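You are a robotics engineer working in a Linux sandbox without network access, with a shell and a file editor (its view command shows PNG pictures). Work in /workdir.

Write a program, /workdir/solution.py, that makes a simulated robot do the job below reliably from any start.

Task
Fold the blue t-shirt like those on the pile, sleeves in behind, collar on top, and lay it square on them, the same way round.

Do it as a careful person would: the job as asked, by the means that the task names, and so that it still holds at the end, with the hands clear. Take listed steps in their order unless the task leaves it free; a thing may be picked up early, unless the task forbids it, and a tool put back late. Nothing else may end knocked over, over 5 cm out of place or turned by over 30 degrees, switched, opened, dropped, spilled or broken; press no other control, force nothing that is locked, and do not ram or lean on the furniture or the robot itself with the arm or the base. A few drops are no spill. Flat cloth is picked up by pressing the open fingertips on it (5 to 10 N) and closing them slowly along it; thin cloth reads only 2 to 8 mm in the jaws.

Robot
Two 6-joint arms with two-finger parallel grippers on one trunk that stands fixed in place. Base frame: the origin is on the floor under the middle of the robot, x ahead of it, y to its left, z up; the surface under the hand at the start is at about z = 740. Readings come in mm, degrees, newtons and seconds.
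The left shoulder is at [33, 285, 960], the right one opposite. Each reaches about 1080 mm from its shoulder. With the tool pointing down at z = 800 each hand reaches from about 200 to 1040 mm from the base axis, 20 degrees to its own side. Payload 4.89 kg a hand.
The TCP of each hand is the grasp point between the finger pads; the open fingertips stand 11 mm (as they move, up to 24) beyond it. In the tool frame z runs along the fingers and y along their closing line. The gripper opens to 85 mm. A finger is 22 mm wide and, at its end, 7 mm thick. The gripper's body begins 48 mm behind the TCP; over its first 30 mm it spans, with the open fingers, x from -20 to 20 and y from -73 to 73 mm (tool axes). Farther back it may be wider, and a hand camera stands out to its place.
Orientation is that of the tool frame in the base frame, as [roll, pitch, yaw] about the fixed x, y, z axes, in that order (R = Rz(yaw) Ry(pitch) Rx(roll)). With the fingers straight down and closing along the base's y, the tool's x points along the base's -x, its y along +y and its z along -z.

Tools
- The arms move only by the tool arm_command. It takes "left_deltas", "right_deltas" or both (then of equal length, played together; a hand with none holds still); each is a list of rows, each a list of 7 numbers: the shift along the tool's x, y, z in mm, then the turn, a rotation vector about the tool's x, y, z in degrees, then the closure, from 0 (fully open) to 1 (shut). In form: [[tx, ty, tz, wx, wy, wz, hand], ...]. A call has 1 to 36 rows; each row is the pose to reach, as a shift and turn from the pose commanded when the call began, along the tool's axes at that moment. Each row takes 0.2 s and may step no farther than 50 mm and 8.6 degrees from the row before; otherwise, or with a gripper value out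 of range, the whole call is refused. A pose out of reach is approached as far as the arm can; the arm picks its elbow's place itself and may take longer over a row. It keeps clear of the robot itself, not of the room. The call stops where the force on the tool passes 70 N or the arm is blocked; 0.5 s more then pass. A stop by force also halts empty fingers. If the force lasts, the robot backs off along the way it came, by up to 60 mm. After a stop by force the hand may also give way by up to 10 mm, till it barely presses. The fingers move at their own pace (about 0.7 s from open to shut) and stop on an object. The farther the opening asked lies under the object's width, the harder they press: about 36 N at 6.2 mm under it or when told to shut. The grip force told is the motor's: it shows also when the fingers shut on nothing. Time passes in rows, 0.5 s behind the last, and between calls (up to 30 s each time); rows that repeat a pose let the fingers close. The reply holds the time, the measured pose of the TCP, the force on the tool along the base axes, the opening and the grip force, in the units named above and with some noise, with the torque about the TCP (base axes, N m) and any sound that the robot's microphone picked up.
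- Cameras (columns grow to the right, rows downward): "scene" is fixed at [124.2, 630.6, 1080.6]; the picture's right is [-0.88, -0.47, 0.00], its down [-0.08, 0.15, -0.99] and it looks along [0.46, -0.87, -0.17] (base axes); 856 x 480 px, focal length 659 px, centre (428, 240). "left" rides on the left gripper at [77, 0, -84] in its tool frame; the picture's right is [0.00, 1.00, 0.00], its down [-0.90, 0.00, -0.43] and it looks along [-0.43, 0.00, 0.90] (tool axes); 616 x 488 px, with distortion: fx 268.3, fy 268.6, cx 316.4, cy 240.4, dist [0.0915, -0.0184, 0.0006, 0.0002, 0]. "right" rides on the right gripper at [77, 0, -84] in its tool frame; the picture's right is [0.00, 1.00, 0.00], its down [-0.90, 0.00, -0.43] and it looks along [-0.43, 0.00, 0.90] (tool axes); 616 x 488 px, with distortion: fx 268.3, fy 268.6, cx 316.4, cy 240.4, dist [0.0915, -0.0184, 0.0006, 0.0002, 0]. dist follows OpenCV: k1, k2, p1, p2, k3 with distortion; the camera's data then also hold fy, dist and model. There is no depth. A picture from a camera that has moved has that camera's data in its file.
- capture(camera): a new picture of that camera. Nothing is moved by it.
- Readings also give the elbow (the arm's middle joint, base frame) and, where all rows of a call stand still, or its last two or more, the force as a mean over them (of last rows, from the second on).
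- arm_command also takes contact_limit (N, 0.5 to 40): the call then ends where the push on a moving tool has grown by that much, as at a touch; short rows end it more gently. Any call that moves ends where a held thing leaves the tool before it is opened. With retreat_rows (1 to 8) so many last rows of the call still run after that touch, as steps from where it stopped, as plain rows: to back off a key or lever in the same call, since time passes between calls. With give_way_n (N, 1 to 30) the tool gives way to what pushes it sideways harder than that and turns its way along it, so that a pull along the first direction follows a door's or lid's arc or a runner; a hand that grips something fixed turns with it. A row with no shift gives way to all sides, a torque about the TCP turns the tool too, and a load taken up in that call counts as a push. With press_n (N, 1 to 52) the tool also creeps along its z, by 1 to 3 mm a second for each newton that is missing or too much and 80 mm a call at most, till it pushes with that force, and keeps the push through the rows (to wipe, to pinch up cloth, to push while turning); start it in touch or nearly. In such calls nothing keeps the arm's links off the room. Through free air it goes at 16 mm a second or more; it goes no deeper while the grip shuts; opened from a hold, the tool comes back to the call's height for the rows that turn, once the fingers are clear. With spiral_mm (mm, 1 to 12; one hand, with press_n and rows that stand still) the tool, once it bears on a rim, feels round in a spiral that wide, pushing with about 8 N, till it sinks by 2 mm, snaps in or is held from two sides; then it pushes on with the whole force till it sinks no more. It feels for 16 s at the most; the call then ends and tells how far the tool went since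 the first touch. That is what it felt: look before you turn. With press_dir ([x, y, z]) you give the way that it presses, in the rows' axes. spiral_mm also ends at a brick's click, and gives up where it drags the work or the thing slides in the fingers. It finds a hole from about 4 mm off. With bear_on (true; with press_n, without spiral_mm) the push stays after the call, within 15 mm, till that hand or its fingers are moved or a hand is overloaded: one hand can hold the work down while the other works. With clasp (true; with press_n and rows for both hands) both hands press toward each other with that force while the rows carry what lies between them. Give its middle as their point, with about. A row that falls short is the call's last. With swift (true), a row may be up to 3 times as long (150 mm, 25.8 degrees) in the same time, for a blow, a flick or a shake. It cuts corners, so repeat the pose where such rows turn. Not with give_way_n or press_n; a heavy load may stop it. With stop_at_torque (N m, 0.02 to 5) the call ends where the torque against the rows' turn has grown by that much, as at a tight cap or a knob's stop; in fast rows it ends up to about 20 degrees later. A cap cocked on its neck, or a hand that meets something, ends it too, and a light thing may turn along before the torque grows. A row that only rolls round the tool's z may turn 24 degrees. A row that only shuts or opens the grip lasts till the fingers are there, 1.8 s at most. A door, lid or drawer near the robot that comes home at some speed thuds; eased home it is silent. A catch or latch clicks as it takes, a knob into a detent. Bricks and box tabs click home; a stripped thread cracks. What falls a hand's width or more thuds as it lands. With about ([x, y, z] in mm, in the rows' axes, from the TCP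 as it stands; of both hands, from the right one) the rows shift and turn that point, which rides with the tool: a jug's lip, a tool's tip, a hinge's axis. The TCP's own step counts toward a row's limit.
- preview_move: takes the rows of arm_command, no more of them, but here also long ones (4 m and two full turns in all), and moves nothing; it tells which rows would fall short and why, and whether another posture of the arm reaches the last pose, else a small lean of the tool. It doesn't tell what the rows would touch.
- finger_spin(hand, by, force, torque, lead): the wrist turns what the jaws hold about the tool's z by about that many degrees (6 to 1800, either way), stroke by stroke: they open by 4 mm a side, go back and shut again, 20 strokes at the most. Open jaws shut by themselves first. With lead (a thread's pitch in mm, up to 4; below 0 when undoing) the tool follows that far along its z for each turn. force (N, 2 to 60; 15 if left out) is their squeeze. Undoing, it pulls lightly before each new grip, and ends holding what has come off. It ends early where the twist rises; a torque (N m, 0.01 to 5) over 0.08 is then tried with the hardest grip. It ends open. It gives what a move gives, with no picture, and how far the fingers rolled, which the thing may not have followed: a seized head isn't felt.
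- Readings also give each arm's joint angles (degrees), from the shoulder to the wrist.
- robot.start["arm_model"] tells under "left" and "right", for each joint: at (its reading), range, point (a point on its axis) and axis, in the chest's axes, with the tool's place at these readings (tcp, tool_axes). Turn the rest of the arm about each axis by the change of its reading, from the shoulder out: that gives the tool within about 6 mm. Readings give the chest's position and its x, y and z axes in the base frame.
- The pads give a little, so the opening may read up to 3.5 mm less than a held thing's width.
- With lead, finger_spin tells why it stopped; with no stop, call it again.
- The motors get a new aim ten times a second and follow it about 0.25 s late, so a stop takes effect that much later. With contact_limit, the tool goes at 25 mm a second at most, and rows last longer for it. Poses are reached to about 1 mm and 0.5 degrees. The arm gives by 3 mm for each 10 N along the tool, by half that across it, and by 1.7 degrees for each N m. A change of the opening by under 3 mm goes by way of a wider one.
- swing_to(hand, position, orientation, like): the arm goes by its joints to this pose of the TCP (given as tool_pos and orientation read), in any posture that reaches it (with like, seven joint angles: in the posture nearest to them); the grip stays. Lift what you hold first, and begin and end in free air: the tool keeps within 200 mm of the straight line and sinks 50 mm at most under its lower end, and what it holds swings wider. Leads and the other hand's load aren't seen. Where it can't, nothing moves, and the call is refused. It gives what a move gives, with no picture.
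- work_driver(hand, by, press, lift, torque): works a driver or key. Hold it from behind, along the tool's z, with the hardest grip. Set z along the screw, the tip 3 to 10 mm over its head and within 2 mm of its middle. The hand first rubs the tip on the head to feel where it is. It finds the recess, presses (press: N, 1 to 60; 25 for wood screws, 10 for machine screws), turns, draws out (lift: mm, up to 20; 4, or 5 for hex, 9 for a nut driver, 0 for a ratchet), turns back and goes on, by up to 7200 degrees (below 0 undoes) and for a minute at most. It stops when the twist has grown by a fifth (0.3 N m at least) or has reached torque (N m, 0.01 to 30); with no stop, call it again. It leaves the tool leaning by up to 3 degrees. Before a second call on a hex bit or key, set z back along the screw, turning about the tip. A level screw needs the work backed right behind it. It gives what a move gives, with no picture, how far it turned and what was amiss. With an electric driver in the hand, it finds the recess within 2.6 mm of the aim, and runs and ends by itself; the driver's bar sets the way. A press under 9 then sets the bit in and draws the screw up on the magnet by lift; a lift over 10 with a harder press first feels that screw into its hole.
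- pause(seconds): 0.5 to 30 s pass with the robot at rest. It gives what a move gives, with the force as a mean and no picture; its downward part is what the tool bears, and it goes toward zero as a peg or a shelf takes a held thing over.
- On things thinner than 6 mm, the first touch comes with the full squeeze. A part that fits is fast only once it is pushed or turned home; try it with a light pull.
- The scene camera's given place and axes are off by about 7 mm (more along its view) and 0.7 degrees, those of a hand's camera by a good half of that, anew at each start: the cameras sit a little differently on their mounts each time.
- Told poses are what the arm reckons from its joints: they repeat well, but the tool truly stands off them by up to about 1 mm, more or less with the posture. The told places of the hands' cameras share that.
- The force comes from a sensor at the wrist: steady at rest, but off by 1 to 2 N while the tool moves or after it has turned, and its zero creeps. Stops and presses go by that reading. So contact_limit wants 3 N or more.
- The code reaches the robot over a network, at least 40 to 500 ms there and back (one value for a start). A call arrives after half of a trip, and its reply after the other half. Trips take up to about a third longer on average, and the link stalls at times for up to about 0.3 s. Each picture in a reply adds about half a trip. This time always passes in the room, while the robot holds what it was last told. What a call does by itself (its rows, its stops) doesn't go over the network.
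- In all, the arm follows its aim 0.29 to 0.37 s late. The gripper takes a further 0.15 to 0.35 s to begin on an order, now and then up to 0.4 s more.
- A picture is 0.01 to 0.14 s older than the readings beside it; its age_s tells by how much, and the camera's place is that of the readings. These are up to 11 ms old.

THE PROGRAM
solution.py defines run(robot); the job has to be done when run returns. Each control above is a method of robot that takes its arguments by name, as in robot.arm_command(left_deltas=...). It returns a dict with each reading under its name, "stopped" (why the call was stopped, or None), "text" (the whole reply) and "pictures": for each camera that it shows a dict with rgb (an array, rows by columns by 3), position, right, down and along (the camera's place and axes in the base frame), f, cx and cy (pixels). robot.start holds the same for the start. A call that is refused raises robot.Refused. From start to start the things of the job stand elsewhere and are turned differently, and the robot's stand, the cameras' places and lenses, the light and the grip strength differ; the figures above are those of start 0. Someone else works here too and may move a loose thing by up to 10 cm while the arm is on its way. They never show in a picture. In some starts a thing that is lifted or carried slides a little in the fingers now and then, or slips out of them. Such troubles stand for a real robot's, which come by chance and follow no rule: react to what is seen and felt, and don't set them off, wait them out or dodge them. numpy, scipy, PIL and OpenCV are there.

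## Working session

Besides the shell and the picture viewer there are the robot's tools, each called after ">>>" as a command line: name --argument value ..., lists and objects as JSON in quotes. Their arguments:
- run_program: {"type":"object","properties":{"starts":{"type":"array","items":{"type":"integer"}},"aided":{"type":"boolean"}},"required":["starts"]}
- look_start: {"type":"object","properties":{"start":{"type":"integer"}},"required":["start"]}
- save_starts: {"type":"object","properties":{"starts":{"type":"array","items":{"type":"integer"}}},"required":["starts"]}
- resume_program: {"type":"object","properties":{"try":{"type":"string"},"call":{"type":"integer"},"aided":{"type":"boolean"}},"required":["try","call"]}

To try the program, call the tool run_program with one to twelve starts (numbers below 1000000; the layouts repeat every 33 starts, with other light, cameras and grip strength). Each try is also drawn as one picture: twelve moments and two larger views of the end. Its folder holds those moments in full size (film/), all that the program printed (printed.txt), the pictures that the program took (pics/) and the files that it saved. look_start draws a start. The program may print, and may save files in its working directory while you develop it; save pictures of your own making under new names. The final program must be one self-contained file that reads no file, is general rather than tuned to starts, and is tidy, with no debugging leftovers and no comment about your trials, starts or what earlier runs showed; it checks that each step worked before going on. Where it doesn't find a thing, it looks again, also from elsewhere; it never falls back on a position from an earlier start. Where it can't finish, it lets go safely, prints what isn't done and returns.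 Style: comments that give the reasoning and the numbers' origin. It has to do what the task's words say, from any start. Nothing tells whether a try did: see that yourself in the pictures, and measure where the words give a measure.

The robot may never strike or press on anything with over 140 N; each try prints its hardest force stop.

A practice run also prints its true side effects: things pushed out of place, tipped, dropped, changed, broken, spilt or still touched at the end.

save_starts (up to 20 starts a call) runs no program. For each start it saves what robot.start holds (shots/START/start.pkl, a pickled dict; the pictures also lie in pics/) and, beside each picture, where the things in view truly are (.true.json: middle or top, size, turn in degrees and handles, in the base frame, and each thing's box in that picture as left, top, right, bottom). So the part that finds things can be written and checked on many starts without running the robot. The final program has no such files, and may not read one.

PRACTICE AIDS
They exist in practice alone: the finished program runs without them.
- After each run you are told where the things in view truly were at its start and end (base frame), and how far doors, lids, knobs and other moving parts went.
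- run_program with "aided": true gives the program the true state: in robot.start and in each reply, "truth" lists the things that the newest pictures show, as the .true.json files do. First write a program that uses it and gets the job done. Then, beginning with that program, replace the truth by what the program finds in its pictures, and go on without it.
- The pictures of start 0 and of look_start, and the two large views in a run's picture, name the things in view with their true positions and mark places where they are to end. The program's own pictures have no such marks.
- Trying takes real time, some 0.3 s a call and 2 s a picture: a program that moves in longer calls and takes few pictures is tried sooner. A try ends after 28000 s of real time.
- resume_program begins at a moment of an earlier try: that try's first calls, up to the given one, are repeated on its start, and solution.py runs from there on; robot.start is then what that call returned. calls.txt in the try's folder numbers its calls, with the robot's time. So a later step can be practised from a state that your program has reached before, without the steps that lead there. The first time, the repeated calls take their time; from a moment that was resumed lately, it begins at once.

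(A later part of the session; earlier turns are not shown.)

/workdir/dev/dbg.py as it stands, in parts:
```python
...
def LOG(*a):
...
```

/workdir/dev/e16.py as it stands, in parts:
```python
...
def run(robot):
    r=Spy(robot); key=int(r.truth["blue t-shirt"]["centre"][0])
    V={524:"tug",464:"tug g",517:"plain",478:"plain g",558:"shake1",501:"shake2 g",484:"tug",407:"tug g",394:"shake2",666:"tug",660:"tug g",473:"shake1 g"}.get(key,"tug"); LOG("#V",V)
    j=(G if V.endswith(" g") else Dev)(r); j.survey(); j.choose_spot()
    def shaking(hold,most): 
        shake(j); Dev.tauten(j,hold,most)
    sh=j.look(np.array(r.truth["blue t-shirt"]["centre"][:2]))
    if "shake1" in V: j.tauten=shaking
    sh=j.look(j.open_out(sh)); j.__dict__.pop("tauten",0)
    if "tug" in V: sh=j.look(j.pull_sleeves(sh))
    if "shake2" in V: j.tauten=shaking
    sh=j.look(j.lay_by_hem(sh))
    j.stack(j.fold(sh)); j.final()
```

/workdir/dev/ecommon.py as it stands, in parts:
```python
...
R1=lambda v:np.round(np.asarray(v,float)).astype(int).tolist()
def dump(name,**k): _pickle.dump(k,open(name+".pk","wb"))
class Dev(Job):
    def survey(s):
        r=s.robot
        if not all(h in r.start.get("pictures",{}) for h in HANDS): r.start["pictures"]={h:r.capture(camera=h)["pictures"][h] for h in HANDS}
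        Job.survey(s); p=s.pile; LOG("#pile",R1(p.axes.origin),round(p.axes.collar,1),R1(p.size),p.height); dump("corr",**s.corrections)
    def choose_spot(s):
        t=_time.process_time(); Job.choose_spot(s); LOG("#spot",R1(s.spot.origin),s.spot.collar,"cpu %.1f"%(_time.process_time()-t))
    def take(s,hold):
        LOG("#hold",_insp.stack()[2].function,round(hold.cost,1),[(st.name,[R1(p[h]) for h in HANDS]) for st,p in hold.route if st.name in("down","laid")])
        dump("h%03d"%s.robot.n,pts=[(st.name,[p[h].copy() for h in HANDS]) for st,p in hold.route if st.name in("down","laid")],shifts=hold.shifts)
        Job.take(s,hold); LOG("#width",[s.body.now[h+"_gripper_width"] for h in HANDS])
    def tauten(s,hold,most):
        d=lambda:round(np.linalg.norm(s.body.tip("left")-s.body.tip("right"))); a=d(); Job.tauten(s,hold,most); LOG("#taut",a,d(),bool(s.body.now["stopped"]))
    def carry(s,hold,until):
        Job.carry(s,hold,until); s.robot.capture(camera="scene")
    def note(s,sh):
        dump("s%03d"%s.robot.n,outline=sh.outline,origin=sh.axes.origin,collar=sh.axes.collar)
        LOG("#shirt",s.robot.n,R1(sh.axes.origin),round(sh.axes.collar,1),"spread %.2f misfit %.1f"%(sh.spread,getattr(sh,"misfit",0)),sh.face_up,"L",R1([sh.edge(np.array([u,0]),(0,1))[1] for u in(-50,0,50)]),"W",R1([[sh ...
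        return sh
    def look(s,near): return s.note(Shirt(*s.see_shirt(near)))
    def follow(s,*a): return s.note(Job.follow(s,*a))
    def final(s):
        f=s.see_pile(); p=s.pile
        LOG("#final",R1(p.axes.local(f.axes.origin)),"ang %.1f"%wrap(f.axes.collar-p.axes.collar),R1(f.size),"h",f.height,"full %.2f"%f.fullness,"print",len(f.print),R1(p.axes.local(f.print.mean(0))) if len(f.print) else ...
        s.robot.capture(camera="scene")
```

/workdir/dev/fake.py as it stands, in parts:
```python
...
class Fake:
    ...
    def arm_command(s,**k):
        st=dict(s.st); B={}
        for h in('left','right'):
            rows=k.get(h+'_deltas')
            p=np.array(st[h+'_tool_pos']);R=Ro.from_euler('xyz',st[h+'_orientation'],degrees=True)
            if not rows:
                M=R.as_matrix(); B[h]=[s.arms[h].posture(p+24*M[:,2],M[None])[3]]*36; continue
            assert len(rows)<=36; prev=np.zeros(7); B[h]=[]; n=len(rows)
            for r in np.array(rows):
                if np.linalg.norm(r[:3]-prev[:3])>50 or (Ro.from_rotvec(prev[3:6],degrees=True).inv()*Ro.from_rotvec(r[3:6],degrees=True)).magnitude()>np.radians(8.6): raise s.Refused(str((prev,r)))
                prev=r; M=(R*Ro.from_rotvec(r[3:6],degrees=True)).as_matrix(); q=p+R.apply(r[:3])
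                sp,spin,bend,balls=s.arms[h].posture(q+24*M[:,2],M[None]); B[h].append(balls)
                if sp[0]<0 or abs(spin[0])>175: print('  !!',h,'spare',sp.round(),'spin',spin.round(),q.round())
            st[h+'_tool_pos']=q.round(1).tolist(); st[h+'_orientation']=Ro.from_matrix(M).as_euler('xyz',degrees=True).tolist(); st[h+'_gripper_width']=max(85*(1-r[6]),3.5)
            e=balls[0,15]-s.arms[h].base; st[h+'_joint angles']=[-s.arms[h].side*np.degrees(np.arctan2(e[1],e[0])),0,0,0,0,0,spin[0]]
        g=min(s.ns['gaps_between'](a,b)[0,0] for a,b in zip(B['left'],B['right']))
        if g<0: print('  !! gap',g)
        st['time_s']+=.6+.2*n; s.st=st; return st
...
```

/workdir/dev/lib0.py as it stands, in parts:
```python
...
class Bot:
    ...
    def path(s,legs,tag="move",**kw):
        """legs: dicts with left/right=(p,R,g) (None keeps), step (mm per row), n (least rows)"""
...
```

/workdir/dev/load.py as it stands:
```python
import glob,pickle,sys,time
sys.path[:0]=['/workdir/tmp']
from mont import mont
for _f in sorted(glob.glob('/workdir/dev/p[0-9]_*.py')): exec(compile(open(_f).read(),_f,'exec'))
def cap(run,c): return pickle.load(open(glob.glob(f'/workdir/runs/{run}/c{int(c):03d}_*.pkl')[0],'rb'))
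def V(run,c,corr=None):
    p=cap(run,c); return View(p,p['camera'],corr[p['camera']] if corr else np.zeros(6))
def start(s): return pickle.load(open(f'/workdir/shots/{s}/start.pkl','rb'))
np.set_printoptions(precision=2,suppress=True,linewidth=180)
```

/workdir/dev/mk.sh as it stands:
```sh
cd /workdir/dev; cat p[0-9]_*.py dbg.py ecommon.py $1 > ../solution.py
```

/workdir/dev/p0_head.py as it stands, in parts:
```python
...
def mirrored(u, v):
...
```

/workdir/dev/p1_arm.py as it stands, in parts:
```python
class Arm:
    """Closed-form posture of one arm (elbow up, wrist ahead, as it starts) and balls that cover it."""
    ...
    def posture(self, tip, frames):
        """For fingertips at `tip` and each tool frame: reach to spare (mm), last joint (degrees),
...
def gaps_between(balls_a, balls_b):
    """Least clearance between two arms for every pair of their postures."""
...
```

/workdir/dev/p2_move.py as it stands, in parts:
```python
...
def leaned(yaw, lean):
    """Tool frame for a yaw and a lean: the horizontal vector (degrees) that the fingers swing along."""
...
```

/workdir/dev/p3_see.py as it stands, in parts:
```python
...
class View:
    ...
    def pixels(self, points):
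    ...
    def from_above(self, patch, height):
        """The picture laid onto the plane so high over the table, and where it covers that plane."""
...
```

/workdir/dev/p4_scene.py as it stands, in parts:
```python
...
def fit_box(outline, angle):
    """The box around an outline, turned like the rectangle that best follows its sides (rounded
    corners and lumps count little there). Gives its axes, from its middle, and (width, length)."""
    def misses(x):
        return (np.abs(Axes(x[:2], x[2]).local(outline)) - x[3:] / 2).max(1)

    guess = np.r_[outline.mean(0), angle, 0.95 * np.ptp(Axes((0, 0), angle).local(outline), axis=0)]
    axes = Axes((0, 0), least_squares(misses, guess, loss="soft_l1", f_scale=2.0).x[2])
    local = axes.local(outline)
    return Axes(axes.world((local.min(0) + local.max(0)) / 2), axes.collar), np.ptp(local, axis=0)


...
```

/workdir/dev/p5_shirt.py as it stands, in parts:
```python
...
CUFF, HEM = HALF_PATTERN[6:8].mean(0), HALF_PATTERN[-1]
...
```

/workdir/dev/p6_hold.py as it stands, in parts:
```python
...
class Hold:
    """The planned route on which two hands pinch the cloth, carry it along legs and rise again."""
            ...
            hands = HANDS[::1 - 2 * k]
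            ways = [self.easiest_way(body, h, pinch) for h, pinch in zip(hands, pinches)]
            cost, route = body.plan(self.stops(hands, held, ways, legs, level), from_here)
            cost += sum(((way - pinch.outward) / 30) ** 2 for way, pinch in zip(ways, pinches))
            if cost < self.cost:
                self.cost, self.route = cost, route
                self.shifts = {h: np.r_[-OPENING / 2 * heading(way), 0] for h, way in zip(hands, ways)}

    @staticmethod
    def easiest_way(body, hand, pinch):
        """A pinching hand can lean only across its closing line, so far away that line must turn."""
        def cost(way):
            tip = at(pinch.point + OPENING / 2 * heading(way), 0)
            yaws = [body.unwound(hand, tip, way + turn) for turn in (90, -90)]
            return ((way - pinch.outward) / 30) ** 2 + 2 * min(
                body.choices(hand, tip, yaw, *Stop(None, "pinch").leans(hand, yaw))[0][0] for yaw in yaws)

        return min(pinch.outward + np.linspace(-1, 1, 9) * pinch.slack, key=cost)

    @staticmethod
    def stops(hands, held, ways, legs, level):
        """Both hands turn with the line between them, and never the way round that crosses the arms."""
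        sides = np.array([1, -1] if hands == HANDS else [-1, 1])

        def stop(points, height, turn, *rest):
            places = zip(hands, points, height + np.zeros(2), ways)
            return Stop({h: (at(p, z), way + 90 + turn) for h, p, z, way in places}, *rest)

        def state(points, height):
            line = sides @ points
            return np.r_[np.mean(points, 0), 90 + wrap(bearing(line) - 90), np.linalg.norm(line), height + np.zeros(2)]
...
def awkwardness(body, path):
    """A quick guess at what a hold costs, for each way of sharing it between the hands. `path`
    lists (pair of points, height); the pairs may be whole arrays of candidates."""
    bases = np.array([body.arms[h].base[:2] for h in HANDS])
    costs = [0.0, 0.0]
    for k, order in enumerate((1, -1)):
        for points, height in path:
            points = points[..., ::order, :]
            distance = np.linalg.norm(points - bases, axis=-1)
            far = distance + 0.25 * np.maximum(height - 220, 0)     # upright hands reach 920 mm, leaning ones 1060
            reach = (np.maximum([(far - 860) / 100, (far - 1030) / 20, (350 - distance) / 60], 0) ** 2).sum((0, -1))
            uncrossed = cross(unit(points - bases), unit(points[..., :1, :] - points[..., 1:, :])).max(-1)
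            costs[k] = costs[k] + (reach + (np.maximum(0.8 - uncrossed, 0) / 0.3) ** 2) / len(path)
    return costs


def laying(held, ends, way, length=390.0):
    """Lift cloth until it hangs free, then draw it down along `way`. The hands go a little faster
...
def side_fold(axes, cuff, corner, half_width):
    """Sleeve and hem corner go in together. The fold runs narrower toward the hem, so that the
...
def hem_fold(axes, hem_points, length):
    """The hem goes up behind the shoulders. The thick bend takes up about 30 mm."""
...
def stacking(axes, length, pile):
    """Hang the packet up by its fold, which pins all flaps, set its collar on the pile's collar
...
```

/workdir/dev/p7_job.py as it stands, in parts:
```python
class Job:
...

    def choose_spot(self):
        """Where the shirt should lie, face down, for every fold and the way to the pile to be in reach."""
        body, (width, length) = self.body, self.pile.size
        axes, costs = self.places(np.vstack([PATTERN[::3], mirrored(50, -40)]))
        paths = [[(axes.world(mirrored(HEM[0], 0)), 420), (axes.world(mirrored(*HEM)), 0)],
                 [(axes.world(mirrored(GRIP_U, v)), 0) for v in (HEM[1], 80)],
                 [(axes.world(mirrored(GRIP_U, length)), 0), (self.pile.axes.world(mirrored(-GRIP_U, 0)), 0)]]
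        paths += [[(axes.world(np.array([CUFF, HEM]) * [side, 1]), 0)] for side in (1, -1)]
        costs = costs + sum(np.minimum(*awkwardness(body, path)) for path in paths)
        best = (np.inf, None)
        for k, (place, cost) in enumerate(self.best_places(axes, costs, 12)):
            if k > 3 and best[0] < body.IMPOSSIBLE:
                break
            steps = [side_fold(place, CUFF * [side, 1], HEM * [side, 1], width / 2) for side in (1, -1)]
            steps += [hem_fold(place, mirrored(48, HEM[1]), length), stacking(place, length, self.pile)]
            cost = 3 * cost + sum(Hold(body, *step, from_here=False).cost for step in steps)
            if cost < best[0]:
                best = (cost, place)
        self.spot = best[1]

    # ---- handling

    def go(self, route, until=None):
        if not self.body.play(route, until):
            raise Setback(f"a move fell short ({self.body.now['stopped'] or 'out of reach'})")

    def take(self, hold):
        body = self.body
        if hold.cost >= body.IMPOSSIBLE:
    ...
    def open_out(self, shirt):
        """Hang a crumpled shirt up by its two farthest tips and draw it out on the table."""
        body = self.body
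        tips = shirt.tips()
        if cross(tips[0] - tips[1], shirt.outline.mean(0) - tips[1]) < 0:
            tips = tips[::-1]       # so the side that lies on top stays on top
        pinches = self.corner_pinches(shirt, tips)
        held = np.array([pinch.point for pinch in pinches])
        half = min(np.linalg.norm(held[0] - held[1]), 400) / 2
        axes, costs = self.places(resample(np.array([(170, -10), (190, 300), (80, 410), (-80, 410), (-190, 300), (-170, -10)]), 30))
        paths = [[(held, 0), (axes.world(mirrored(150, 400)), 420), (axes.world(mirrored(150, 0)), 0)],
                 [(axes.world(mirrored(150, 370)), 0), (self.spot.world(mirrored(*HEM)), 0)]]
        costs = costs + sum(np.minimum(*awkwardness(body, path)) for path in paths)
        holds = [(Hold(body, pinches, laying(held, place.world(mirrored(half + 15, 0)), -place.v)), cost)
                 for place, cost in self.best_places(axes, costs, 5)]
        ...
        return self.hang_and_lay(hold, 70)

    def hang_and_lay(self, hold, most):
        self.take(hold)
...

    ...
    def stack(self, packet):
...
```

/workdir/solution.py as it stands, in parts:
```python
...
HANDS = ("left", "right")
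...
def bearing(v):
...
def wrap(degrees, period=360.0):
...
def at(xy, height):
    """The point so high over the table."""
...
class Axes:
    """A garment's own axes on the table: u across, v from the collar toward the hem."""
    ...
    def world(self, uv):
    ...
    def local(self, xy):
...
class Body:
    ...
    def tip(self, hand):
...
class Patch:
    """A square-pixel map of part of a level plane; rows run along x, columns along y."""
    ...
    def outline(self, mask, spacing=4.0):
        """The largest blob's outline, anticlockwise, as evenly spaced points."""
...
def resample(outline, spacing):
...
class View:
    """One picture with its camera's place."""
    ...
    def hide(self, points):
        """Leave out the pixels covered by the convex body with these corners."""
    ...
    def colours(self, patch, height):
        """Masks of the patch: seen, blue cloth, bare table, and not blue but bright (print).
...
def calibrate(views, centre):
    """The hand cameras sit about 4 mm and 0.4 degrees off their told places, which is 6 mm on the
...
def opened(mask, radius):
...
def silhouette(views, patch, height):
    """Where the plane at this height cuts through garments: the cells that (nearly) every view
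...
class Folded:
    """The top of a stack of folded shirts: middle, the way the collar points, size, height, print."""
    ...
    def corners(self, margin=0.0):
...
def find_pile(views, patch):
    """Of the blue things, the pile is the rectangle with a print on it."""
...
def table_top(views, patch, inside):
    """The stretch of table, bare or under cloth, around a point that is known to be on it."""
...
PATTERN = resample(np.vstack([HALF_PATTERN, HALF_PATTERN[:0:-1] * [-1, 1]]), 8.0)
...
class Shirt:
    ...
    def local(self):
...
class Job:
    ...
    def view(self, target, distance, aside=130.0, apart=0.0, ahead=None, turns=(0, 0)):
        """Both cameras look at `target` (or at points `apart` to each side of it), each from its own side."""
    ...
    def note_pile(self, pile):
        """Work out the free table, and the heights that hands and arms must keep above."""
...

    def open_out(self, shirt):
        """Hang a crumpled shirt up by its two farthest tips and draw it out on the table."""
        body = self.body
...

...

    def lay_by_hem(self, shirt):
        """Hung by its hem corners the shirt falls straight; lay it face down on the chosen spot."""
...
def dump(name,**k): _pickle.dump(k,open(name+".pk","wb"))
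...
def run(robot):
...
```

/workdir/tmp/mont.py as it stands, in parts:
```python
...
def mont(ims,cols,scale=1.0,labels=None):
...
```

```bash
cd /workdir/tmp; mkdir -p maps; cat > mkmap.py <<'EOF'
"""mkmap.py run_startN ...: cache table map and pile of a layout"""
exec(open('/workdir/dev/load.py').read())
import json,os
for r in sys.argv[1:]:
    s=int(r.split('start')[1])
    ps=[pickle.load(open(f,'rb')) for f in sorted(glob.glob(f'/workdir/runs/{r}/c[0-9]*t.pkl'))[:10]]
    views=[View(p,p['camera']) for p in ps]
    P=Patch((600,0),700,4); m=opened(np.any([v.colours(P,30)[1] for v in views[:2]],0),8)&(P.xy[...,0]>200); c=P.xy[m].mean(0)
    corr=calibrate(views,c); views=[View(p,p['camera'],corr[p['camera']]) for p in ps]
    P=Patch(c,800,4.); pile=find_pile(views,P); top=table_top(views,P,pile.axes.origin)
    for v in views: v.hide(np.array([at(k,h) for k in pile.corners(14) for h in(0,pile.height)]))
    Q=Patch(c,400,2.); heap=Q.outline(opened(silhouette(views[:2],Q,4)[0],2))
    pickle.dump(dict(c=c,top=top,heap=heap,pile=dict(vars(pile),axes=(pile.axes.origin,pile.axes.collar))),open(f'maps/{s%33}.pkl','wb'))
    t=max([t for f in glob.glob(f'/workdir/shots/{s%33}/pics/*.true.json') for t in json.load(open(f))['things'] if t['name'].startswith('folded')],key=lambda t:t['centre'][2]); A=Axes(t['centre'][:2],t['yaw']+90)
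    print(s,pile.height,A.local(pile.axes.origin).round(),round(wrap(pile.axes.collar-A.collar),1),pile.size.round(),round(pile.fullness,2))
EOF
python3 mkmap.py $(cd ../runs; ls -d 021_*) 2>&1 | tail -13
cat > dry2.py <<'EOF'
"""dry2.py layouts...: plan the whole job with made-up outlines"""
import sys,os; sys.path[:0]=['/workdir','/workdir/dev']
import solution as S,fake,numpy as np,pickle,time,traceback
from solution import *
def clip(o,lo,hi): return resample(np.clip(o,lo,hi),4)
for n in map(int,sys.argv[1:]):
    if os.path.exists('log.txt'): os.remove('log.txt')
    M=pickle.load(open(f'maps/{n}.pkl','rb')); W={'o':M['heap'],'stage':0}
    def survey(s):
        s.map=Patch(M['c'],800,4.); s.top=M['top']; p=Folded.__new__(Folded); vars(p).update(M['pile']); p.axes=Axes(*p.axes); s.note_pile(p)
    def put_down(s,hold,*a,**k):
        PD(s,hold,*a,**k); mid=np.mean([s.body.tip(h)[:2] for h in HANDS],0); names=[f.name for f in traceback.extract_stack()]
        if 'open_out' in names:
            a=Axes(mid-30*hold.forward,bearing(hold.forward)); a=Axes(a.world((100,-12)),a.collar+20); W['o']=a.world(resample(PATTERN*[.93,.98],4))
        elif 'lay_by_hem' in names: W['a']=s.spot; W['l']=resample(PATTERN,4); W['o']=s.spot.world(W['l'])
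        elif 'fold' in names:
            f=W['a'].local(W['a'].origin+hold.forward)
            W['l']=clip(W['l'],[-88 if f[0]>.7 else -999,-9],[88 if f[0]<-.7 else 999,222 if f[1]<-.7 else 999]); W['o']=W['a'].world(W['l'])
    if 'PD' not in globals(): PD=Job.put_down
    Job.survey=survey; Job.put_down=put_down; Job.pictures=lambda s:[0]
    def see(s,near,d=560,h=4):
        if not s.view(near,d): print('  !! no view')
        return W['o'],False
    Job.see_shirt=see; Job.see_pile=lambda s:s.pile; Job.check_unmoved=lambda *a:None
    t=time.time()
    try: S.run(fake.Fake(n,vars(S)))
    except Exception as e: print('  EXC',traceback.format_exc()[-400:] if not isinstance(e,Setback) else e)
    L=open('log.txt').read().split('\n')
    print(n,'%.0fs'%(time.time()-t),*[l[6:] for l in L if l.startswith('#spot')],*[' '.join(l.split()[1:3]) for l in L if l.startswith('#hold')],[w for l in L for w in l.split() if w.startswith('t=')][-1])
os.system('rm -f c0*.pkl c1*.pkl *.pk')
EOF
python3 dry2.py 0 14 2>&1 | tail -30
```

```text
0 52 [-1.  1.] 1.1 [186. 222.] 0.92
10 58 [1. 3.] 0.2 [185. 221.] 0.92
14 58 [-0.  2.] 0.7 [184. 221.] 0.91
15 58 [-1.  2.] 0.8 [185. 221.] 0.92
2 55 [0. 3.] 0.7 [186. 224.] 0.92
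22 58 [0. 1.] 1.5 [185. 222.] 0.92
24 55 [-4.  1.] 1.3 [192. 223.] 0.89
27 61 [-1.  3.] 0.9 [186. 220.] 0.92
29 58 [-0.  3.] 0.9 [185. 223.] 0.92
31 58 [-0.  2.] 0.6 [184. 223.] 0.92
33 55 [-0.  2.] 0.9 [190. 223.] 0.91
7 58 [-1.  1.] 1.1 [184. 223.] 0.92
0 4s [504, -227] 230.0 cpu 2.3 open_out 1.8 pull_sleeves 3.3 lay_by_hem 2.3 fold 2.2 fold 1.2 fold 4.4 run 4.9 t=139.0
  EXC the cloth is out of reach
14 2s [583, -408] 240.0 cpu 2.4 open_out 1037.4 t=2.2
```

```bash
cd /workdir/dev; python3 - <<'EOF'
s=open('p4_scene.py').read()
s=s.replace("""    local = axes.local(outline)
    return Axes(axes.world((local.min(0) + local.max(0)) / 2), axes.collar), np.ptp(local, axis=0)
""","""    u, v = axes.local(outline).T
    bounds = np.array([np.percentile(u, [5, 95]), [v.min(), v.max()]])
    return Axes(axes.world(bounds.mean(1)), axes.collar), np.ptp(bounds, axis=1)
""")
open('p4_scene.py','w').write(s)
s=open('ecommon.py').read()
s=s.replace("""        dump("h%03d\"""","""        if hold.cost>=1000: why(s.body,hold.route)
        dump("h%03d\"""")
s=s.replace("class Dev(Job):","""def why(b,route):
    for i,(st,p) in enumerate(route):
        B=[];out=[]
        for h in HANDS:
            a=b.arms[h]; sp,spin,bend,balls=a.posture(p[h][:3],leaned(p[h][3],p[h][None,4:])); B.append(balls)
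            rough=a.side*(p[h][3]-bearing(p[h][:3]-a.base))-12; spin=rough+wrap(spin-rough); up=balls[:,2:-4]
            room=(up[...,2]-Arm.RADII[2:-4]-b.ground(up[...,:2]))[0]; post=(np.hypot(balls[...,0]-a.base[0],balls[...,1])-Arm.RADII-50).min()
            out+=[(h,k,round(float(v))) for k,v in dict(reach=6-sp[0],spin=abs(spin[0])-168,bend=100*(.3-bend[0]),post=-post,**{"room%d"%(room.argmin()+2):3-room.min()}).items() if v>0]
        g=gaps_between(*B)[0,0]
        if out or g<8: LOG("#why",i,st.name,st.kind,out,"gap %.0f"%g,[R1(p[h]) for h in HANDS])
class Dev(Job):""")
open('ecommon.py','w').write(s)
EOF
sh mk.sh e16.py; cd ../tmp; sed -i "s/^os.system/    [print('   ',l[:230]) for l in [l for l in L if l.startswith('#why')][:3]]\nos.system/" dry2.py; python3 dry2.py 0 2 7 10 14 15 22 24 27 29 31 2>&1 | tail -50
```

```text
    #why 6 down pinch [('left', 'room2', 32)] gap 235 [[709, -45, 740, 38, 0, 0], [1057, -265, 740, 38, 25, 20]]
  !! right spare [-0.] spin [140.] [987. -35. 822.]
  !! right spare [-2.] spin [140.] [989. -36. 822.]
  !! right spare [-1.] spin [143.] [1000.   -7.  769.]
  !! right spare [-5.] spin [143.] [1002.   -3.  769.]
  !! right spare [-5.] spin [143.] [1002.   -3.  781.]
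  !! right spare [-5.] spin [143.] [1002.   -3.  804.]
  !! right spare [-6.] spin [143.] [1002.   -3.  828.]
  !! right spare [-7.] spin [143.] [1002.   -3.  839.]
  !! gap -7.2172585
7 5s [666, -182] 250.0 cpu 3.5 open_out 4.2 pull_sleeves 11.8 lay_by_hem 21.4 fold 3.1 fold 2.0 fold 22.8 run 5.8 t=159.0
  !! right spare [-3.] spin [-32.] [ 922.   60. 1056.]
10 4s [765, 137] 100.0 cpu 2.9 open_out 8.9 pull_sleeves 6.1 lay_by_hem 6.4 fold 1.4 fold 10.5 fold 17.4 run 16.8 t=138.6
  EXC the cloth is out of reach
14 2s [583, -408] 240.0 cpu 2.4 open_out 1037.4 t=2.2
    #why 18 laid low [] gap -3 [[321, -509, 748, -175, -33, -39], [279, -273, 748, -164, -22, 31]]
  !! left spare [-2.] spin [69.] [ 942. -146.  767.]
  !! left spare [-4.] spin [69.] [ 942. -151.  767.]
  !! left spare [-7.] spin [70.] [ 942. -156.  767.]
  !! left spare [-5.] spin [70.] [ 941. -156.  779.]
  !! left spare [-1.] spin [70.] [ 940. -157.  802.]
  EXC the cloth is out of reach
15 9s [801, 239] 90.0 cpu 11.1 open_out 5.0 pull_sleeves 7.8 lay_by_hem 16.4 fold 1.3 fold 10.3 fold 23.6 run 1137.2 t=126.0
    #why 12 above low [('right', 'reach', 5)] gap 73 [[879, 463, 1052, 78, 12, -3], [855, 350, 1052, 78, 48, 51]]
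  EXC the cloth is out of reach
22 6s [685, 374] 110.0 cpu 9.2 open_out 4.8 pull_sleeves 1.6 lay_by_hem 2681.3 t=42.8
    #why 10 hung free [('right', 'reach', 27)] gap 34 [[573, 344, 1160, 23, 6, -14], [789, 422, 1160, 60, 50, 57]]
    #why 11 None free [('right', 'reach', 6)] gap 34 [[584, 316, 1120, 23, 6, -14], [800, 394, 1120, 60, 50, 57]]
  !! gap -6.0356293
  !! gap -4.5609665
  EXC                                                                                ^^^^^^^^^^^^^^^^^^^^^^^^^^^^^^
fake.Fake.Refused: (array([ 4.76757505e+01,  4.60087382e+00, -1.43476398e+01, -1.46766088e-14,
        1.29785750e-14, -6.76799629e-15,  1.00000000e+00]), array([-4.76757505e+01, -4.60087382e+00,  1.43476398e+01, -1.46766088e-14,
        1.29785750e-14, -6.76799629e-15,  1.00000000e+00]))

24 3s [373, -371] 210.0 cpu 2.9 open_out 4.9 t=17.8
27 4s [340, -315] 220.0 cpu 2.8 open_out 2.9 pull_sleeves 1.9 lay_by_hem 3.0 fold 0.7 fold 5.6 fold 4.5 run 4.9 t=145.2
  !! left spare [-1.] spin [-6.] [1117.  268. 1166.]
  !! left spare [-2.] spin [-68.] [1015.  146.  771.]
  !! left spare [-5.] spin [-67.] [1016.  141.  771.]
  !! left spare [-8.] spin [-67.] [1018.  136.  771.]
  !! left spare [-4.] spin [-67.] [1018.  137.  782.]
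  EXC the cloth is out of reach
29 8s [745, 462] 110.0 cpu 9.9 open_out 16.0 pull_sleeves 1.0 lay_by_hem 27.2 fold 2.3 fold 4841.2 t=87.4
    #why 4 over pinch [('right', 'reach', 67)] gap 263 [[981, 427, 830, -48, 11, -12], [1006, 136, 830, -101, 9, 47]]
    #why 5 down pinch [('right', 'reach', 71)] gap 252 [[981, 427, 740, -48, 5, -6], [1006, 136, 740, -101, 9, 47]]
  EXC the cloth is out of reach
31 8s [850, -282] 280.0 cpu 11.6 open_out 8.7 pull_sleeves 13.5 lay_by_hem 3530.8 t=42.6
    #why 10 hung free [('left', 'reach', 52)] gap 58 [[965, -272, 1160, -30, 57, -51], [738, -312, 1160, -127, 0, 0]]
    #why 11 None free [('left', 'reach', 23)] gap 58 [[959, -242, 1120, -30, 57, -51], [733, -282, 1120, -127, 0, 0]]
```

```bash
cd /workdir/dev; python3 - <<'EOF'
s=open('p7_job.py').read()
a=s.index("    @staticmethod\n    def best_places"); b=s.index("    def choose_spot")
s=s[:a]+'''    @staticmethod
    def best_place(axes, guesses, cost_of):
        """Plan in full for the places guessed cheapest, the more of them the harder they turn out."""
        guesses, best = guesses.copy(), (np.inf, None)
        for tried in range(1, 17):
            k = guesses.argmin()
            place = Axes(axes.origin[k, 0], axes.collar[k, 0])
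            best = min(best, (3 * guesses[k] + cost_of(place), place), key=lambda pair: pair[0])
            if best[0] < 8 * tried:
                break
            guesses[(np.linalg.norm(axes.origin[:, 0] - place.origin, axis=1) < 70)
                    & (abs(wrap(axes.collar[:, 0] - place.collar)) < 15)] = np.inf
        return best[1]

'''+s[b:]
a=s.index("        best = (np.inf, None)\n        for k, (place, cost)"); b=s.index("    # ---- handling")
s=s[:a]+'''
        def cost_of(place):
            steps = [side_fold(place, CUFF * [side, 1], HEM * [side, 1], width / 2) for side in (1, -1)]
            steps += [hem_fold(place, mirrored(48, HEM[1]), length), stacking(place, length, self.pile)]
            return sum(Hold(body, *step, from_here=False).cost for step in steps)

        self.spot = self.best_place(axes, costs, cost_of)

'''+s[b:]
a=s.index("        holds = [(Hold("); b=s.index("    def hang_and_lay")
s=s[:a]+'''        hold_for = lambda place: Hold(body, pinches, laying(held, place.world(mirrored(half + 15, 0)), -place.v))
        return self.hang_and_lay(hold_for(self.best_place(axes, costs, lambda place: 3 * hold_for(place).cost)), 70)

'''+s[b:]
open('p7_job.py','w').write(s)
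s=open('p6_hold.py').read()
s=s.replace("(350 - distance) / 60]","(380 - points[..., 0]) / 70]")
open('p6_hold.py','w').write(s)
s=open('fake.py').read()
s=s.replace("prev[:3])>50 or","prev[:3])>(150 if k.get('swift') else 50) or")
open('fake.py','w').write(s)
s=open('e16.py').read()
s=s.replace('394:"shake2",666:"tug",660:"tug g"','494:"shake2",529:"tug",537:"tug g"')
open('e16.py','w').write(s)
EOF
sh mk.sh e16.py; cd ../tmp;  python3 dry2.py 0 14 24 27 2>&1 | tail -20
```

```text
0 4s [504, -227] 230.0 cpu 1.6 open_out 1.8 pull_sleeves 3.3 lay_by_hem 2.3 fold 2.2 fold 1.2 fold 4.4 run 4.9 t=139.0
  EXC the cloth is out of reach
14 4s [654, -382] 250.0 cpu 3.1 open_out 1.6 pull_sleeves 1.0 lay_by_hem 1446.8 t=41.6
    #why 12 hung free [('left', 'reach', 21)] gap 28 [[759, -431, 1160, -76, 58, -47], [543, -352, 1160, -158, 22, 25]]
  !! gap -6.0356293
  !! gap -4.4556046
  EXC the cloth is out of reach
24 4s [373, -371] 210.0 cpu 3.5 open_out 4.2 lay_by_hem 0.7 fold 0.7 fold 2184.0 t=70.2
    #why 4 over pinch [('left', 'reach', 4)] gap 65 [[626, -392, 832, 60, -24, -42], [581, -498, 832, 52, 0, 0]]
    #why 5 down pinch [('left', 'reach', 4)] gap 52 [[626, -392, 742, 60, -24, -42], [581, -498, 742, 52, -5, -6]]
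  !! left spare [-4.] spin [-45.] [ 791. -257.  771.]
27 3s [531, -259] 240.0 cpu 1.3 open_out 3.3 pull_sleeves 4.6 lay_by_hem 2.3 fold 0.8 fold 4.3 fold 4.5 run 5.1 t=144.4
```

>>> run_program --starts '[0,1,3,4,6,8,12,16,17,30]' --aided true

```text
start 0: the program ran to its end; ended at 202 s after 111 calls; force stops 0; side effects: none; picture: runs/022_start0/film.png
truly, at the start (base frame, mm): blue t-shirt middle [524.0, -29.0, 766.0], its own corners (two of the hem, then the upper outer ends) [[538.0, -41.0, 741.0], [527.0, 25.0, 741.0], [520.0, 66.0, 745.0], [559.0, -121.0, 741.0]], the middle of its top edge [565.0, 79.0, 741.0], 24% lying open; folded blue t-shirt middle [499.0, 308.0, 792.0], turned -93.0 degrees; folded blue t-shirt middle [503.0, 299.0, 771.0], turned -92.0 degrees; touch-up case middle [785.0, -445.0, 755.0], turned -90.0 degrees
truly, at the end (base frame, mm): blue t-shirt middle [479.0, 307.0, 818.0], its own corners (two of the hem, then the upper outer ends) [[527.0, 350.0, 804.0], [521.0, 246.0, 804.0], [487.0, 288.0, 814.0], [538.0, 338.0, 808.0]], the middle of its top edge [616.0, 277.0, 799.0], 29% lying open; folded blue t-shirt middle [499.0, 308.0, 792.0], turned -93.0 degrees; folded blue t-shirt middle [503.0, 299.0, 771.0], turned -92.0 degrees; folded blue t-shirt middle [508.0, 303.0, 750.0], turned -95.0 degrees

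start 1: the program ran to its end; ended at 237 s after 112 calls; force stops 0; side effects: none; picture: runs/022_start1/film.png
truly, at the start (base frame, mm): blue t-shirt middle [464.0, -84.0, 766.0], its own corners (two of the hem, then the upper outer ends) [[480.0, -95.0, 741.0], [461.0, -31.0, 741.0], [447.0, 9.0, 745.0], [511.0, -171.0, 741.0]], the middle of its top edge [490.0, 27.0, 741.0], 24% lying open; touch-up case middle [685.0, -495.0, 755.0], turned -90.0 degrees; folded blue t-shirt middle [423.0, 244.0, 792.0], turned -101.0 degrees; folded blue t-shirt middle [425.0, 229.0, 771.0], turned -100.0 degrees; folded blue t-shirt middle [431.0, 236.0, 750.0], turned -103.0 degrees; cream jar middle [685.0, -652.0, 758.0], turned -90.0 degrees; shoe brush middle [575.0, -645.0, 757.0], turned 2.0 degrees; wax crayon middle [705.0, -727.0, 766.0], turned -90.0 degrees; wax crayon middle [657.0, -727.0, 766.0], turned -90.0 degrees; wax crayon middle [609.0, -727.0, 766.0], turned -90.0 degrees; whitener bottle middle [820.0, -727.0, 782.0], turned -90.0 degrees; sole rubber middle [545.0, -720.0, 756.0], turned -94.0 degrees
truly, at the end (base frame, mm): blue t-shirt middle [415.0, 262.0, 820.0], its own corners (two of the hem, then the upper outer ends) [[437.0, 258.0, 804.0], [407.0, 207.0, 809.0], [395.0, 187.0, 803.0], [401.0, 306.0, 803.0]], the middle of its top edge [542.0, 251.0, 798.0], 31% lying open; folded blue t-shirt middle [423.0, 244.0, 792.0], turned -101.0 degrees; folded blue t-shirt middle [425.0, 229.0, 771.0], turned -100.0 degrees; folded blue t-shirt middle [431.0, 236.0, 750.0], turned -103.0 degrees

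start 3: the program ran to its end; ended at 190 s after 100 calls; force stops 0; side effects: none; picture: runs/022_start3/film.png
truly, at the start (base frame, mm): blue t-shirt middle [517.0, 12.0, 766.0], its own corners (two of the hem, then the upper outer ends) [[534.0, 3.0, 741.0], [508.0, 65.0, 741.0], [491.0, 103.0, 745.0], [573.0, -69.0, 741.0]], the middle of its top edge [531.0, 126.0, 741.0], 24% lying open; folded blue t-shirt middle [591.0, 350.0, 792.0], turned -94.0 degrees; folded blue t-shirt middle [594.0, 340.0, 771.0], turned -93.0 degrees; folded blue t-shirt middle [600.0, 344.0, 750.0], turned -96.0 degrees
truly, at the end (base frame, mm): blue t-shirt middle [574.0, 348.0, 819.0], its own corners (two of the hem, then the upper outer ends) [[623.0, 357.0, 804.0], [626.0, 309.0, 804.0], [646.0, 372.0, 816.0], [631.0, 330.0, 805.0]], the middle of its top edge [709.0, 342.0, 800.0], 30% lying open; folded blue t-shirt middle [591.0, 350.0, 792.0], turned -94.0 degrees; folded blue t-shirt middle [594.0, 340.0, 771.0], turned -93.0 degrees; folded blue t-shirt middle [600.0, 344.0, 750.0], turned -96.0 degrees

start 4: the program ran to its end; ended at 219 s after 105 calls; force stops 0; side effects: none; picture: runs/022_start4/film.png
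truly, at the start (base frame, mm): blue t-shirt middle [478.0, -126.0, 766.0], its own corners (two of the hem, then the upper outer ends) [[496.0, -131.0, 741.0], [456.0, -77.0, 741.0], [430.0, -44.0, 745.0], [552.0, -192.0, 741.0]], the middle of its top edge [465.0, -12.0, 741.0], 24% lying open; folded blue t-shirt middle [462.0, 179.0, 792.0], turned -95.0 degrees; folded blue t-shirt middle [465.0, 169.0, 771.0], turned -94.0 degrees; folded blue t-shirt middle [471.0, 173.0, 750.0], turned -96.0 degrees; touch-up case middle [735.0, -545.0, 755.0], turned -90.0 degrees; shoe brush middle [625.0, -695.0, 757.0], turned 2.0 degrees
truly, at the end (base frame, mm): blue t-shirt middle [429.0, 175.0, 817.0], its own corners (two of the hem, then the upper outer ends) [[491.0, 203.0, 805.0], [483.0, 134.0, 804.0], [416.0, 106.0, 803.0], [434.0, 260.0, 808.0]], the middle of its top edge [561.0, 147.0, 804.0], 31% lying open; folded blue t-shirt middle [462.0, 179.0, 792.0], turned -95.0 degrees; folded blue t-shirt middle [465.0, 169.0, 771.0], turned -94.0 degrees; folded blue t-shirt middle [471.0, 173.0, 750.0], turned -96.0 degrees

start 6: the program crashed; ended at 69 s after 35 calls; force stops 0; side effects: none; picture: runs/022_start6/film.png
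truly, at the start (base frame, mm): blue t-shirt middle [558.0, -231.0, 766.0], its own corners (two of the hem, then the upper outer ends) [[576.0, -237.0, 741.0], [541.0, -180.0, 741.0], [518.0, -145.0, 745.0], [625.0, -303.0, 741.0]], the middle of its top edge [555.0, -116.0, 741.0], 24% lying open; folded blue t-shirt middle [512.0, 73.0, 792.0], turned -86.0 degrees; folded blue t-shirt middle [519.0, 70.0, 771.0], turned -85.0 degrees; folded blue t-shirt middle [524.0, 75.0, 750.0], turned -88.0 degrees; touch-up case middle [785.0, -645.0, 755.0], turned -90.0 degrees
truly, at the end (base frame, mm): blue t-shirt middle [675.0, -250.0, 747.0], its own corners (two of the hem, then the upper outer ends) [[619.0, -493.0, 747.0], [424.0, -304.0, 752.0], [595.0, -99.0, 743.0], [856.0, -340.0, 741.0]], the middle of its top edge [801.0, -101.0, 750.0], 80% lying open; folded blue t-shirt middle [512.0, 73.0, 792.0], turned -86.0 degrees
Traceback (most recent call last):
  File "solution.py", line 1157, in run
    sh=j.look(j.lay_by_hem(sh))
              ~~~~~~~~~~~~^^^^
  File "solution.py", line 1016, in lay_by_hem
    return self.hang_and_lay(Hold(self.body, pinches, laying(held, ends, self.spot.v)), 70)
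           ~~~~~~~~~~~~~~~~~^^^^^^^^^^^^^^^^^^^^^^^^^^^^^^^^^^^^^^^^^^^^^^^^^^^^^^^^^^^^^^^
  File "solution.py", line 996, in hang_and_lay
    self.take(hold)
    ~~~~~~~~~^^^^^^
  File "solution.py", line 1115, in take
    Job.take(s,hold); LOG("#width",[s.body.now[h+"_gripper_width"] for h in HANDS])
    ~~~~~~~~^^^^^^^^
  File "solution.py", line 940, in take
    raise Setback("the cloth is out of reach")
<run_path>.Setback: the cloth is out of reach

start 8: the program ran to its end; ended at 191 s after 103 calls; force stops 0; side effects: none; picture: runs/022_start8/film.png
truly, at the start (base frame, mm): blue t-shirt middle [501.0, -63.0, 766.0], its own corners (two of the hem, then the upper outer ends) [[518.0, -72.0, 741.0], [494.0, -10.0, 741.0], [478.0, 29.0, 745.0], [555.0, -146.0, 741.0]], the middle of its top edge [519.0, 51.0, 741.0], 24% lying open; folded blue t-shirt middle [566.0, 228.0, 792.0], turned -93.0 degrees; folded blue t-shirt middle [570.0, 219.0, 771.0], turned -92.0 degrees; folded blue t-shirt middle [575.0, 223.0, 750.0], turned -95.0 degrees; touch-up case middle [735.0, -495.0, 755.0], turned -90.0 degrees
truly, at the end (base frame, mm): blue t-shirt middle [543.0, 236.0, 820.0], its own corners (two of the hem, then the upper outer ends) [[549.0, 286.0, 807.0], [544.0, 210.0, 803.0], [582.0, 179.0, 804.0], [546.0, 240.0, 812.0]], the middle of its top edge [681.0, 248.0, 803.0], 31% lying open; folded blue t-shirt middle [566.0, 229.0, 792.0], turned -93.0 degrees; folded blue t-shirt middle [570.0, 219.0, 771.0], turned -92.0 degrees; folded blue t-shirt middle [575.0, 223.0, 750.0], turned -95.0 degrees

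start 12: the program ran to its end; ended at 236 s after 117 calls; force stops 0; side effects: none; picture: runs/022_start12/film.png
truly, at the start (base frame, mm): blue t-shirt middle [484.0, -65.0, 766.0], its own corners (two of the hem, then the upper outer ends) [[503.0, -63.0, 741.0], [449.0, -25.0, 741.0], [414.0, -1.0, 745.0], [575.0, -105.0, 741.0]], the middle of its top edge [437.0, 40.0, 741.0], 24% lying open; folded blue t-shirt middle [454.0, 258.0, 792.0], turned -90.0 degrees; touch-up case middle [685.0, -495.0, 755.0], turned -90.0 degrees; folded blue t-shirt middle [460.0, 251.0, 771.0], turned -89.0 degrees; folded blue t-shirt middle [463.0, 255.0, 750.0], turned -92.0 degrees; cream jar middle [685.0, -652.0, 758.0], turned -90.0 degrees; shoe brush middle [575.0, -645.0, 757.0], turned 2.0 degrees
truly, at the end (base frame, mm): blue t-shirt middle [429.0, 255.0, 818.0], its own corners (two of the hem, then the upper outer ends) [[462.0, 318.0, 806.0], [465.0, 200.0, 807.0], [485.0, 215.0, 805.0], [476.0, 283.0, 803.0]], the middle of its top edge [571.0, 232.0, 803.0], 30% lying open; folded blue t-shirt middle [454.0, 258.0, 792.0], turned -90.0 degrees; folded blue t-shirt middle [460.0, 251.0, 771.0], turned -89.0 degrees; folded blue t-shirt middle [463.0, 255.0, 750.0], turned -92.0 degrees

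start 16: the program ran to its end; ended at 235 s after 107 calls; force stops 0; side effects: none; picture: runs/022_start16/film.png
truly, at the start (base frame, mm): blue t-shirt middle [494.0, -42.0, 766.0], its own corners (two of the hem, then the upper outer ends) [[512.0, -47.0, 741.0], [475.0, 8.0, 741.0], [450.0, 43.0, 745.0], [565.0, -111.0, 741.0]], the middle of its top edge [486.0, 73.0, 741.0], 24% lying open; folded blue t-shirt middle [570.0, 276.0, 792.0], turned -96.0 degrees; folded blue t-shirt middle [572.0, 265.0, 771.0], turned -95.0 degrees; folded blue t-shirt middle [578.0, 268.0, 750.0], turned -98.0 degrees; touch-up case middle [735.0, -445.0, 755.0], turned -90.0 degrees; shoe brush middle [625.0, -595.0, 757.0], turned 2.0 degrees; cream jar middle [735.0, -602.0, 758.0], turned -90.0 degrees
truly, at the end (base frame, mm): blue t-shirt middle [545.0, 276.0, 818.0], its own corners (two of the hem, then the upper outer ends) [[590.0, 295.0, 810.0], [545.0, 231.0, 810.0], [620.0, 248.0, 820.0], [622.0, 268.0, 803.0]], the middle of its top edge [689.0, 253.0, 793.0], 31% lying open; folded blue t-shirt middle [569.0, 276.0, 792.0], turned -96.0 degrees; folded blue t-shirt middle [572.0, 264.0, 771.0], turned -95.0 degrees; folded blue t-shirt middle [578.0, 268.0, 750.0], turned -98.0 degrees

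start 17: the program ran to its end; ended at 224 s after 121 calls; force stops 0; side effects: none; picture: runs/022_start17/film.png
truly, at the start (base frame, mm): blue t-shirt middle [529.0, -119.0, 766.0], its own corners (two of the hem, then the upper outer ends) [[547.0, -124.0, 741.0], [510.0, -68.0, 741.0], [487.0, -34.0, 745.0], [599.0, -189.0, 741.0]], the middle of its top edge [523.0, -4.0, 741.0], 24% lying open; folded blue t-shirt middle [460.0, 124.0, 792.0], turned -94.0 degrees; folded blue t-shirt middle [463.0, 115.0, 771.0], turned -93.0 degrees; touch-up case middle [735.0, -595.0, 755.0], turned -90.0 degrees; folded blue t-shirt middle [469.0, 118.0, 750.0], turned -95.0 degrees; shoe brush middle [625.0, -745.0, 757.0], turned 2.0 degrees; cream jar middle [735.0, -752.0, 758.0], turned -90.0 degrees; sole rubber middle [595.0, -820.0, 756.0], turned -94.0 degrees; wax crayon middle [659.0, -827.0, 766.0], turned -90.0 degrees
truly, at the end (base frame, mm): blue t-shirt middle [442.0, 117.0, 816.0], its own corners (two of the hem, then the upper outer ends) [[512.0, 180.0, 804.0], [464.0, 47.0, 804.0], [489.0, 101.0, 804.0], [503.0, 134.0, 804.0]], the middle of its top edge [580.0, 88.0, 793.0], 34% lying open; folded blue t-shirt middle [460.0, 124.0, 792.0], turned -94.0 degrees; folded blue t-shirt middle [463.0, 115.0, 771.0], turned -93.0 degrees; folded blue t-shirt middle [469.0, 118.0, 750.0], turned -95.0 degrees

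start 30: the program ran to its end; ended at 216 s after 115 calls; force stops 0; side effects: none; picture: runs/022_start30/film.png
truly, at the start (base frame, mm): blue t-shirt middle [537.0, -164.0, 766.0], its own corners (two of the hem, then the upper outer ends) [[553.0, -173.0, 741.0], [528.0, -111.0, 741.0], [512.0, -72.0, 745.0], [592.0, -246.0, 741.0]], the middle of its top edge [553.0, -50.0, 741.0], 24% lying open; folded blue t-shirt middle [543.0, 168.0, 792.0], turned -89.0 degrees; folded blue t-shirt middle [549.0, 163.0, 771.0], turned -88.0 degrees; folded blue t-shirt middle [552.0, 167.0, 750.0], turned -91.0 degrees; touch-up case middle [735.0, -595.0, 755.0], turned -90.0 degrees; shoe brush middle [625.0, -745.0, 757.0], turned 2.0 degrees
truly, at the end (base frame, mm): blue t-shirt middle [518.0, 177.0, 816.0], its own corners (two of the hem, then the upper outer ends) [[553.0, 224.0, 812.0], [583.0, 117.0, 804.0], [531.0, 87.0, 803.0], [488.0, 217.0, 810.0]], the middle of its top edge [650.0, 193.0, 804.0], 32% lying open; folded blue t-shirt middle [543.0, 168.0, 792.0], turned -89.0 degrees; folded blue t-shirt middle [549.0, 163.0, 771.0], turned -88.0 degrees; folded blue t-shirt middle [552.0, 167.0, 750.0], turned -91.0 degrees
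```

```bash
cd /workdir/tmp; cat > seq.py <<'EOF'
"""seq.py out px cols picks run_startN...: the looks of runs in the shirt's own axes (picks: python slice/indices or f for the final view)"""
exec(open('/workdir/dev/load.py').read())
import json,os
px,cols=int(sys.argv[2]),int(sys.argv[3]); picks=sys.argv[4].split(',')
class Q:
    def __init__(s,A,c,half): t=np.linspace(-half,half,px); s.c,s.half=np.array(c),half; s.xy=A.world(np.stack(np.meshgrid(-t+c[0],t+c[1]),-1))
    def px(s,uv): return np.rint(((np.array(uv)-s.c)*[-1,1]/s.half+1)/2*(px-1)).astype('i4')
ims=[];L=[]
for r in sys.argv[5:]:
    d=f'/workdir/runs/{r}/'; corr=pickle.load(open(d+'corr.pk','rb')); S=sorted(glob.glob(d+'s[0-9]*.pk')); n=int(r.split('start')[1]); tag=''.join(l[2:].strip() for l in open(d+'log.txt') if l.startswith('#V'))
    for k in picks:
        try:
            if k=='s':
                im=pickle.load(open(sorted(glob.glob(d+'c*scene.pkl'))[-1],'rb')); v=View(im,'scene'); t=max([t for f in glob.glob(f'/workdir/shots/{n%33}/pics/*.true.json') for t in json.load(open(f))['things'] if t['name'].startswith('folded')],key=lambda t:t['centre'][2]); u,w=v.pixels(np.array(t['centre'],float)); h=int(170*659/np.linalg.norm(v.position-t['centre'])); im=cv2.resize(cv2.getRectSubPix(v.rgb,(2*h,2*h),(float(u),float(w))),(px,px))
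            elif k[0]=='f':
                t=max([t for f in glob.glob(f'/workdir/shots/{n%33}/pics/*.true.json') for t in json.load(open(f))['things'] if t['name'].startswith('folded')],key=lambda t:t['centre'][2])
                c=int(sorted(glob.glob(d+'c*t.pkl'))[-4+int(k[1:] or 0)].split('/')[-1][1:4]); q=Q(Axes(t['centre'][:2],t['yaw']+90),(0,0),170); im=V(r,c,corr).from_above(q,80)[0].copy()
                for g,col in((0,(255,0,0)),(15,(255,255,0))): cv2.polylines(im,[q.px(np.array([(1,1),(1,-1),(-1,-1),(-1,1)])*[94.5+g,114.5+g])],True,col,1)
            else:
                f=S[int(k)]; s=pickle.load(open(f,'rb')); c=int(f.split('/')[-1][1:4]); A=Axes(s['origin'],s['collar']); l=A.local(s['outline']); q=Q(A,(l.min(0)+l.max(0))/2,max(np.ptp(l,axis=0).max()/2+20,170)); im=V(r,c-1,corr).from_above(q,6)[0].copy()
                for u in(-92,0,92):
                    for v in range(0,420,15): cv2.circle(im,tuple(q.px((u,v))),0,(255,0,0))
                for v in(0,222,405):
                    for u in range(-150,150,15): cv2.circle(im,tuple(q.px((u,v))),0,(255,0,0))
            g=np.percentile(im[...,2],90); im=(np.clip(im/g,0,1.05)**2*228).astype('u1')
        except IndexError: im=np.zeros((px,px,3),'u1')
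        ims.append(im[...,::-1].copy()); L.append(f'{n} {tag}' if k==picks[0] else '')
cv2.imwrite(sys.argv[1],mont(ims,cols,1,L))
EOF
rm -f a.png; python3 seq.py a.png 240 7 1,2,3,4,5,6,f 022_start{0,12,17,1,30}; python3 seq.py b.png 260 6 1,2,3,4,5,f 022_start{3,16,4,8}; grep -h "#final\|#V" ../runs/022_*/log.txt | paste - - | cut -c1-150; grep "^#" ../runs/022_start0/log.txt | grep -v hold | cut -c1-200
```

```text
#V tug	#final [2, 7] ang -2.8 [180, 237] h 94 full 0.78 print 1053 [21, 25] {'top_z': 842.0}
#V tug g	#final [4, 5] ang -1.4 [222, 241] h 88 full 0.78 print 946 [25, 7] {'top_z': 857.0}
#V tug	#final [1, 7] ang 0.3 [174, 235] h 97 full 0.90 print 1971 [-7, 22] {'top_z': 842.0}
#V shake2	#final [3, 10] ang 1.0 [173, 240] h 97 full 0.91 print 1795 [1, 24] {'top_z': 842.0}
#V tug	#final [4, 8] ang 1.0 [200, 250] h 91 full 0.86 print 2091 [1, 17] {'top_z': 846.0}
#V plain	#final [-1, 6] ang 0.9 [186, 231] h 97 full 0.91 print 2174 [-4, 23] {'top_z': 844.0}
#V tug g	#final [6, 10] ang 0.2 [223, 233] h 88 full 0.83 print 1467 [20, 33] {'top_z': 863.0}
#V plain g	#final [-5, 15] ang -1.6 [205, 226] h 97 full 0.85 print 1703 [-7, 44] {'top_z': 850.0}
#V shake1	#V shake2 g
#final [0, 8] ang -0.1 [198, 229] h 100 full 0.81 print 1471 [26, 19] {'top_z': 860.0}	
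#V tug
#pile [498, 307] -2.2 [184, 220] 55
#spot [534, -263] 240.0 cpu 0.8
#shirt 21 [825, -92] -21.9 spread 0.26 misfit 35.8 False L [413, 391, 351] W [[6921, -7204], [3921, -4204], [421, -704], [-159, 59], [-131, 12]]
#width [3.2, 2.9]
#taut 240 283 True
#shirt 34 [690, -278] 299.9 spread 0.91 misfit 11.5 False L [404, 405, 402] W [[-134, 109], [-209, 183], [-152, 149], [-144, 147], [-130, 137]]
#width [2.9, 3.2]
#taut 358 459 False
#shirt 47 [684, -313] 299.9 spread 0.89 misfit 12.5 False L [391, 394, 396] W [[-103, 121], [-219, 241], [-156, 158], [-148, 148], [-141, 127]]
#width [2.5, 2.9]
#taut 228 288 True
#shirt 60 [554, -280] 242.5 spread 1.06 misfit 10.8 False L [416, 417, 417] W [[-188, 174], [-204, 188], [-156, 159], [-154, 156], [-155, 155]]
#width [2.9, 6.1]
#shirt 70 [556, -280] 242.8 spread 0.79 misfit 0.0 False L [418, 418, 418] W [[-189, 81], [-204, 70], [-156, 77], [-153, 77], [-151, 76]]
#width [2.5, 2.5]
#shirt 80 [582, -293] 247.2 spread 0.55 misfit 0.0 False L [422, 420, 418] W [[-99, 81], [-92, 77], [-88, 78], [-87, 76], [-84, 76]]
#width [5.8, 2.9]
#shirt 92 [584, -290] 247.7 spread 0.29 misfit 0.0 False L [221, 223, 218] W [[-99, 82], [-94, 78], [-89, 78]]
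#width [4.3, 6.5]
#final [2, 7] ang -2.8 [180, 237] h 94 full 0.78 print 1053 [21, 25] {'top_z': 842.0}
```

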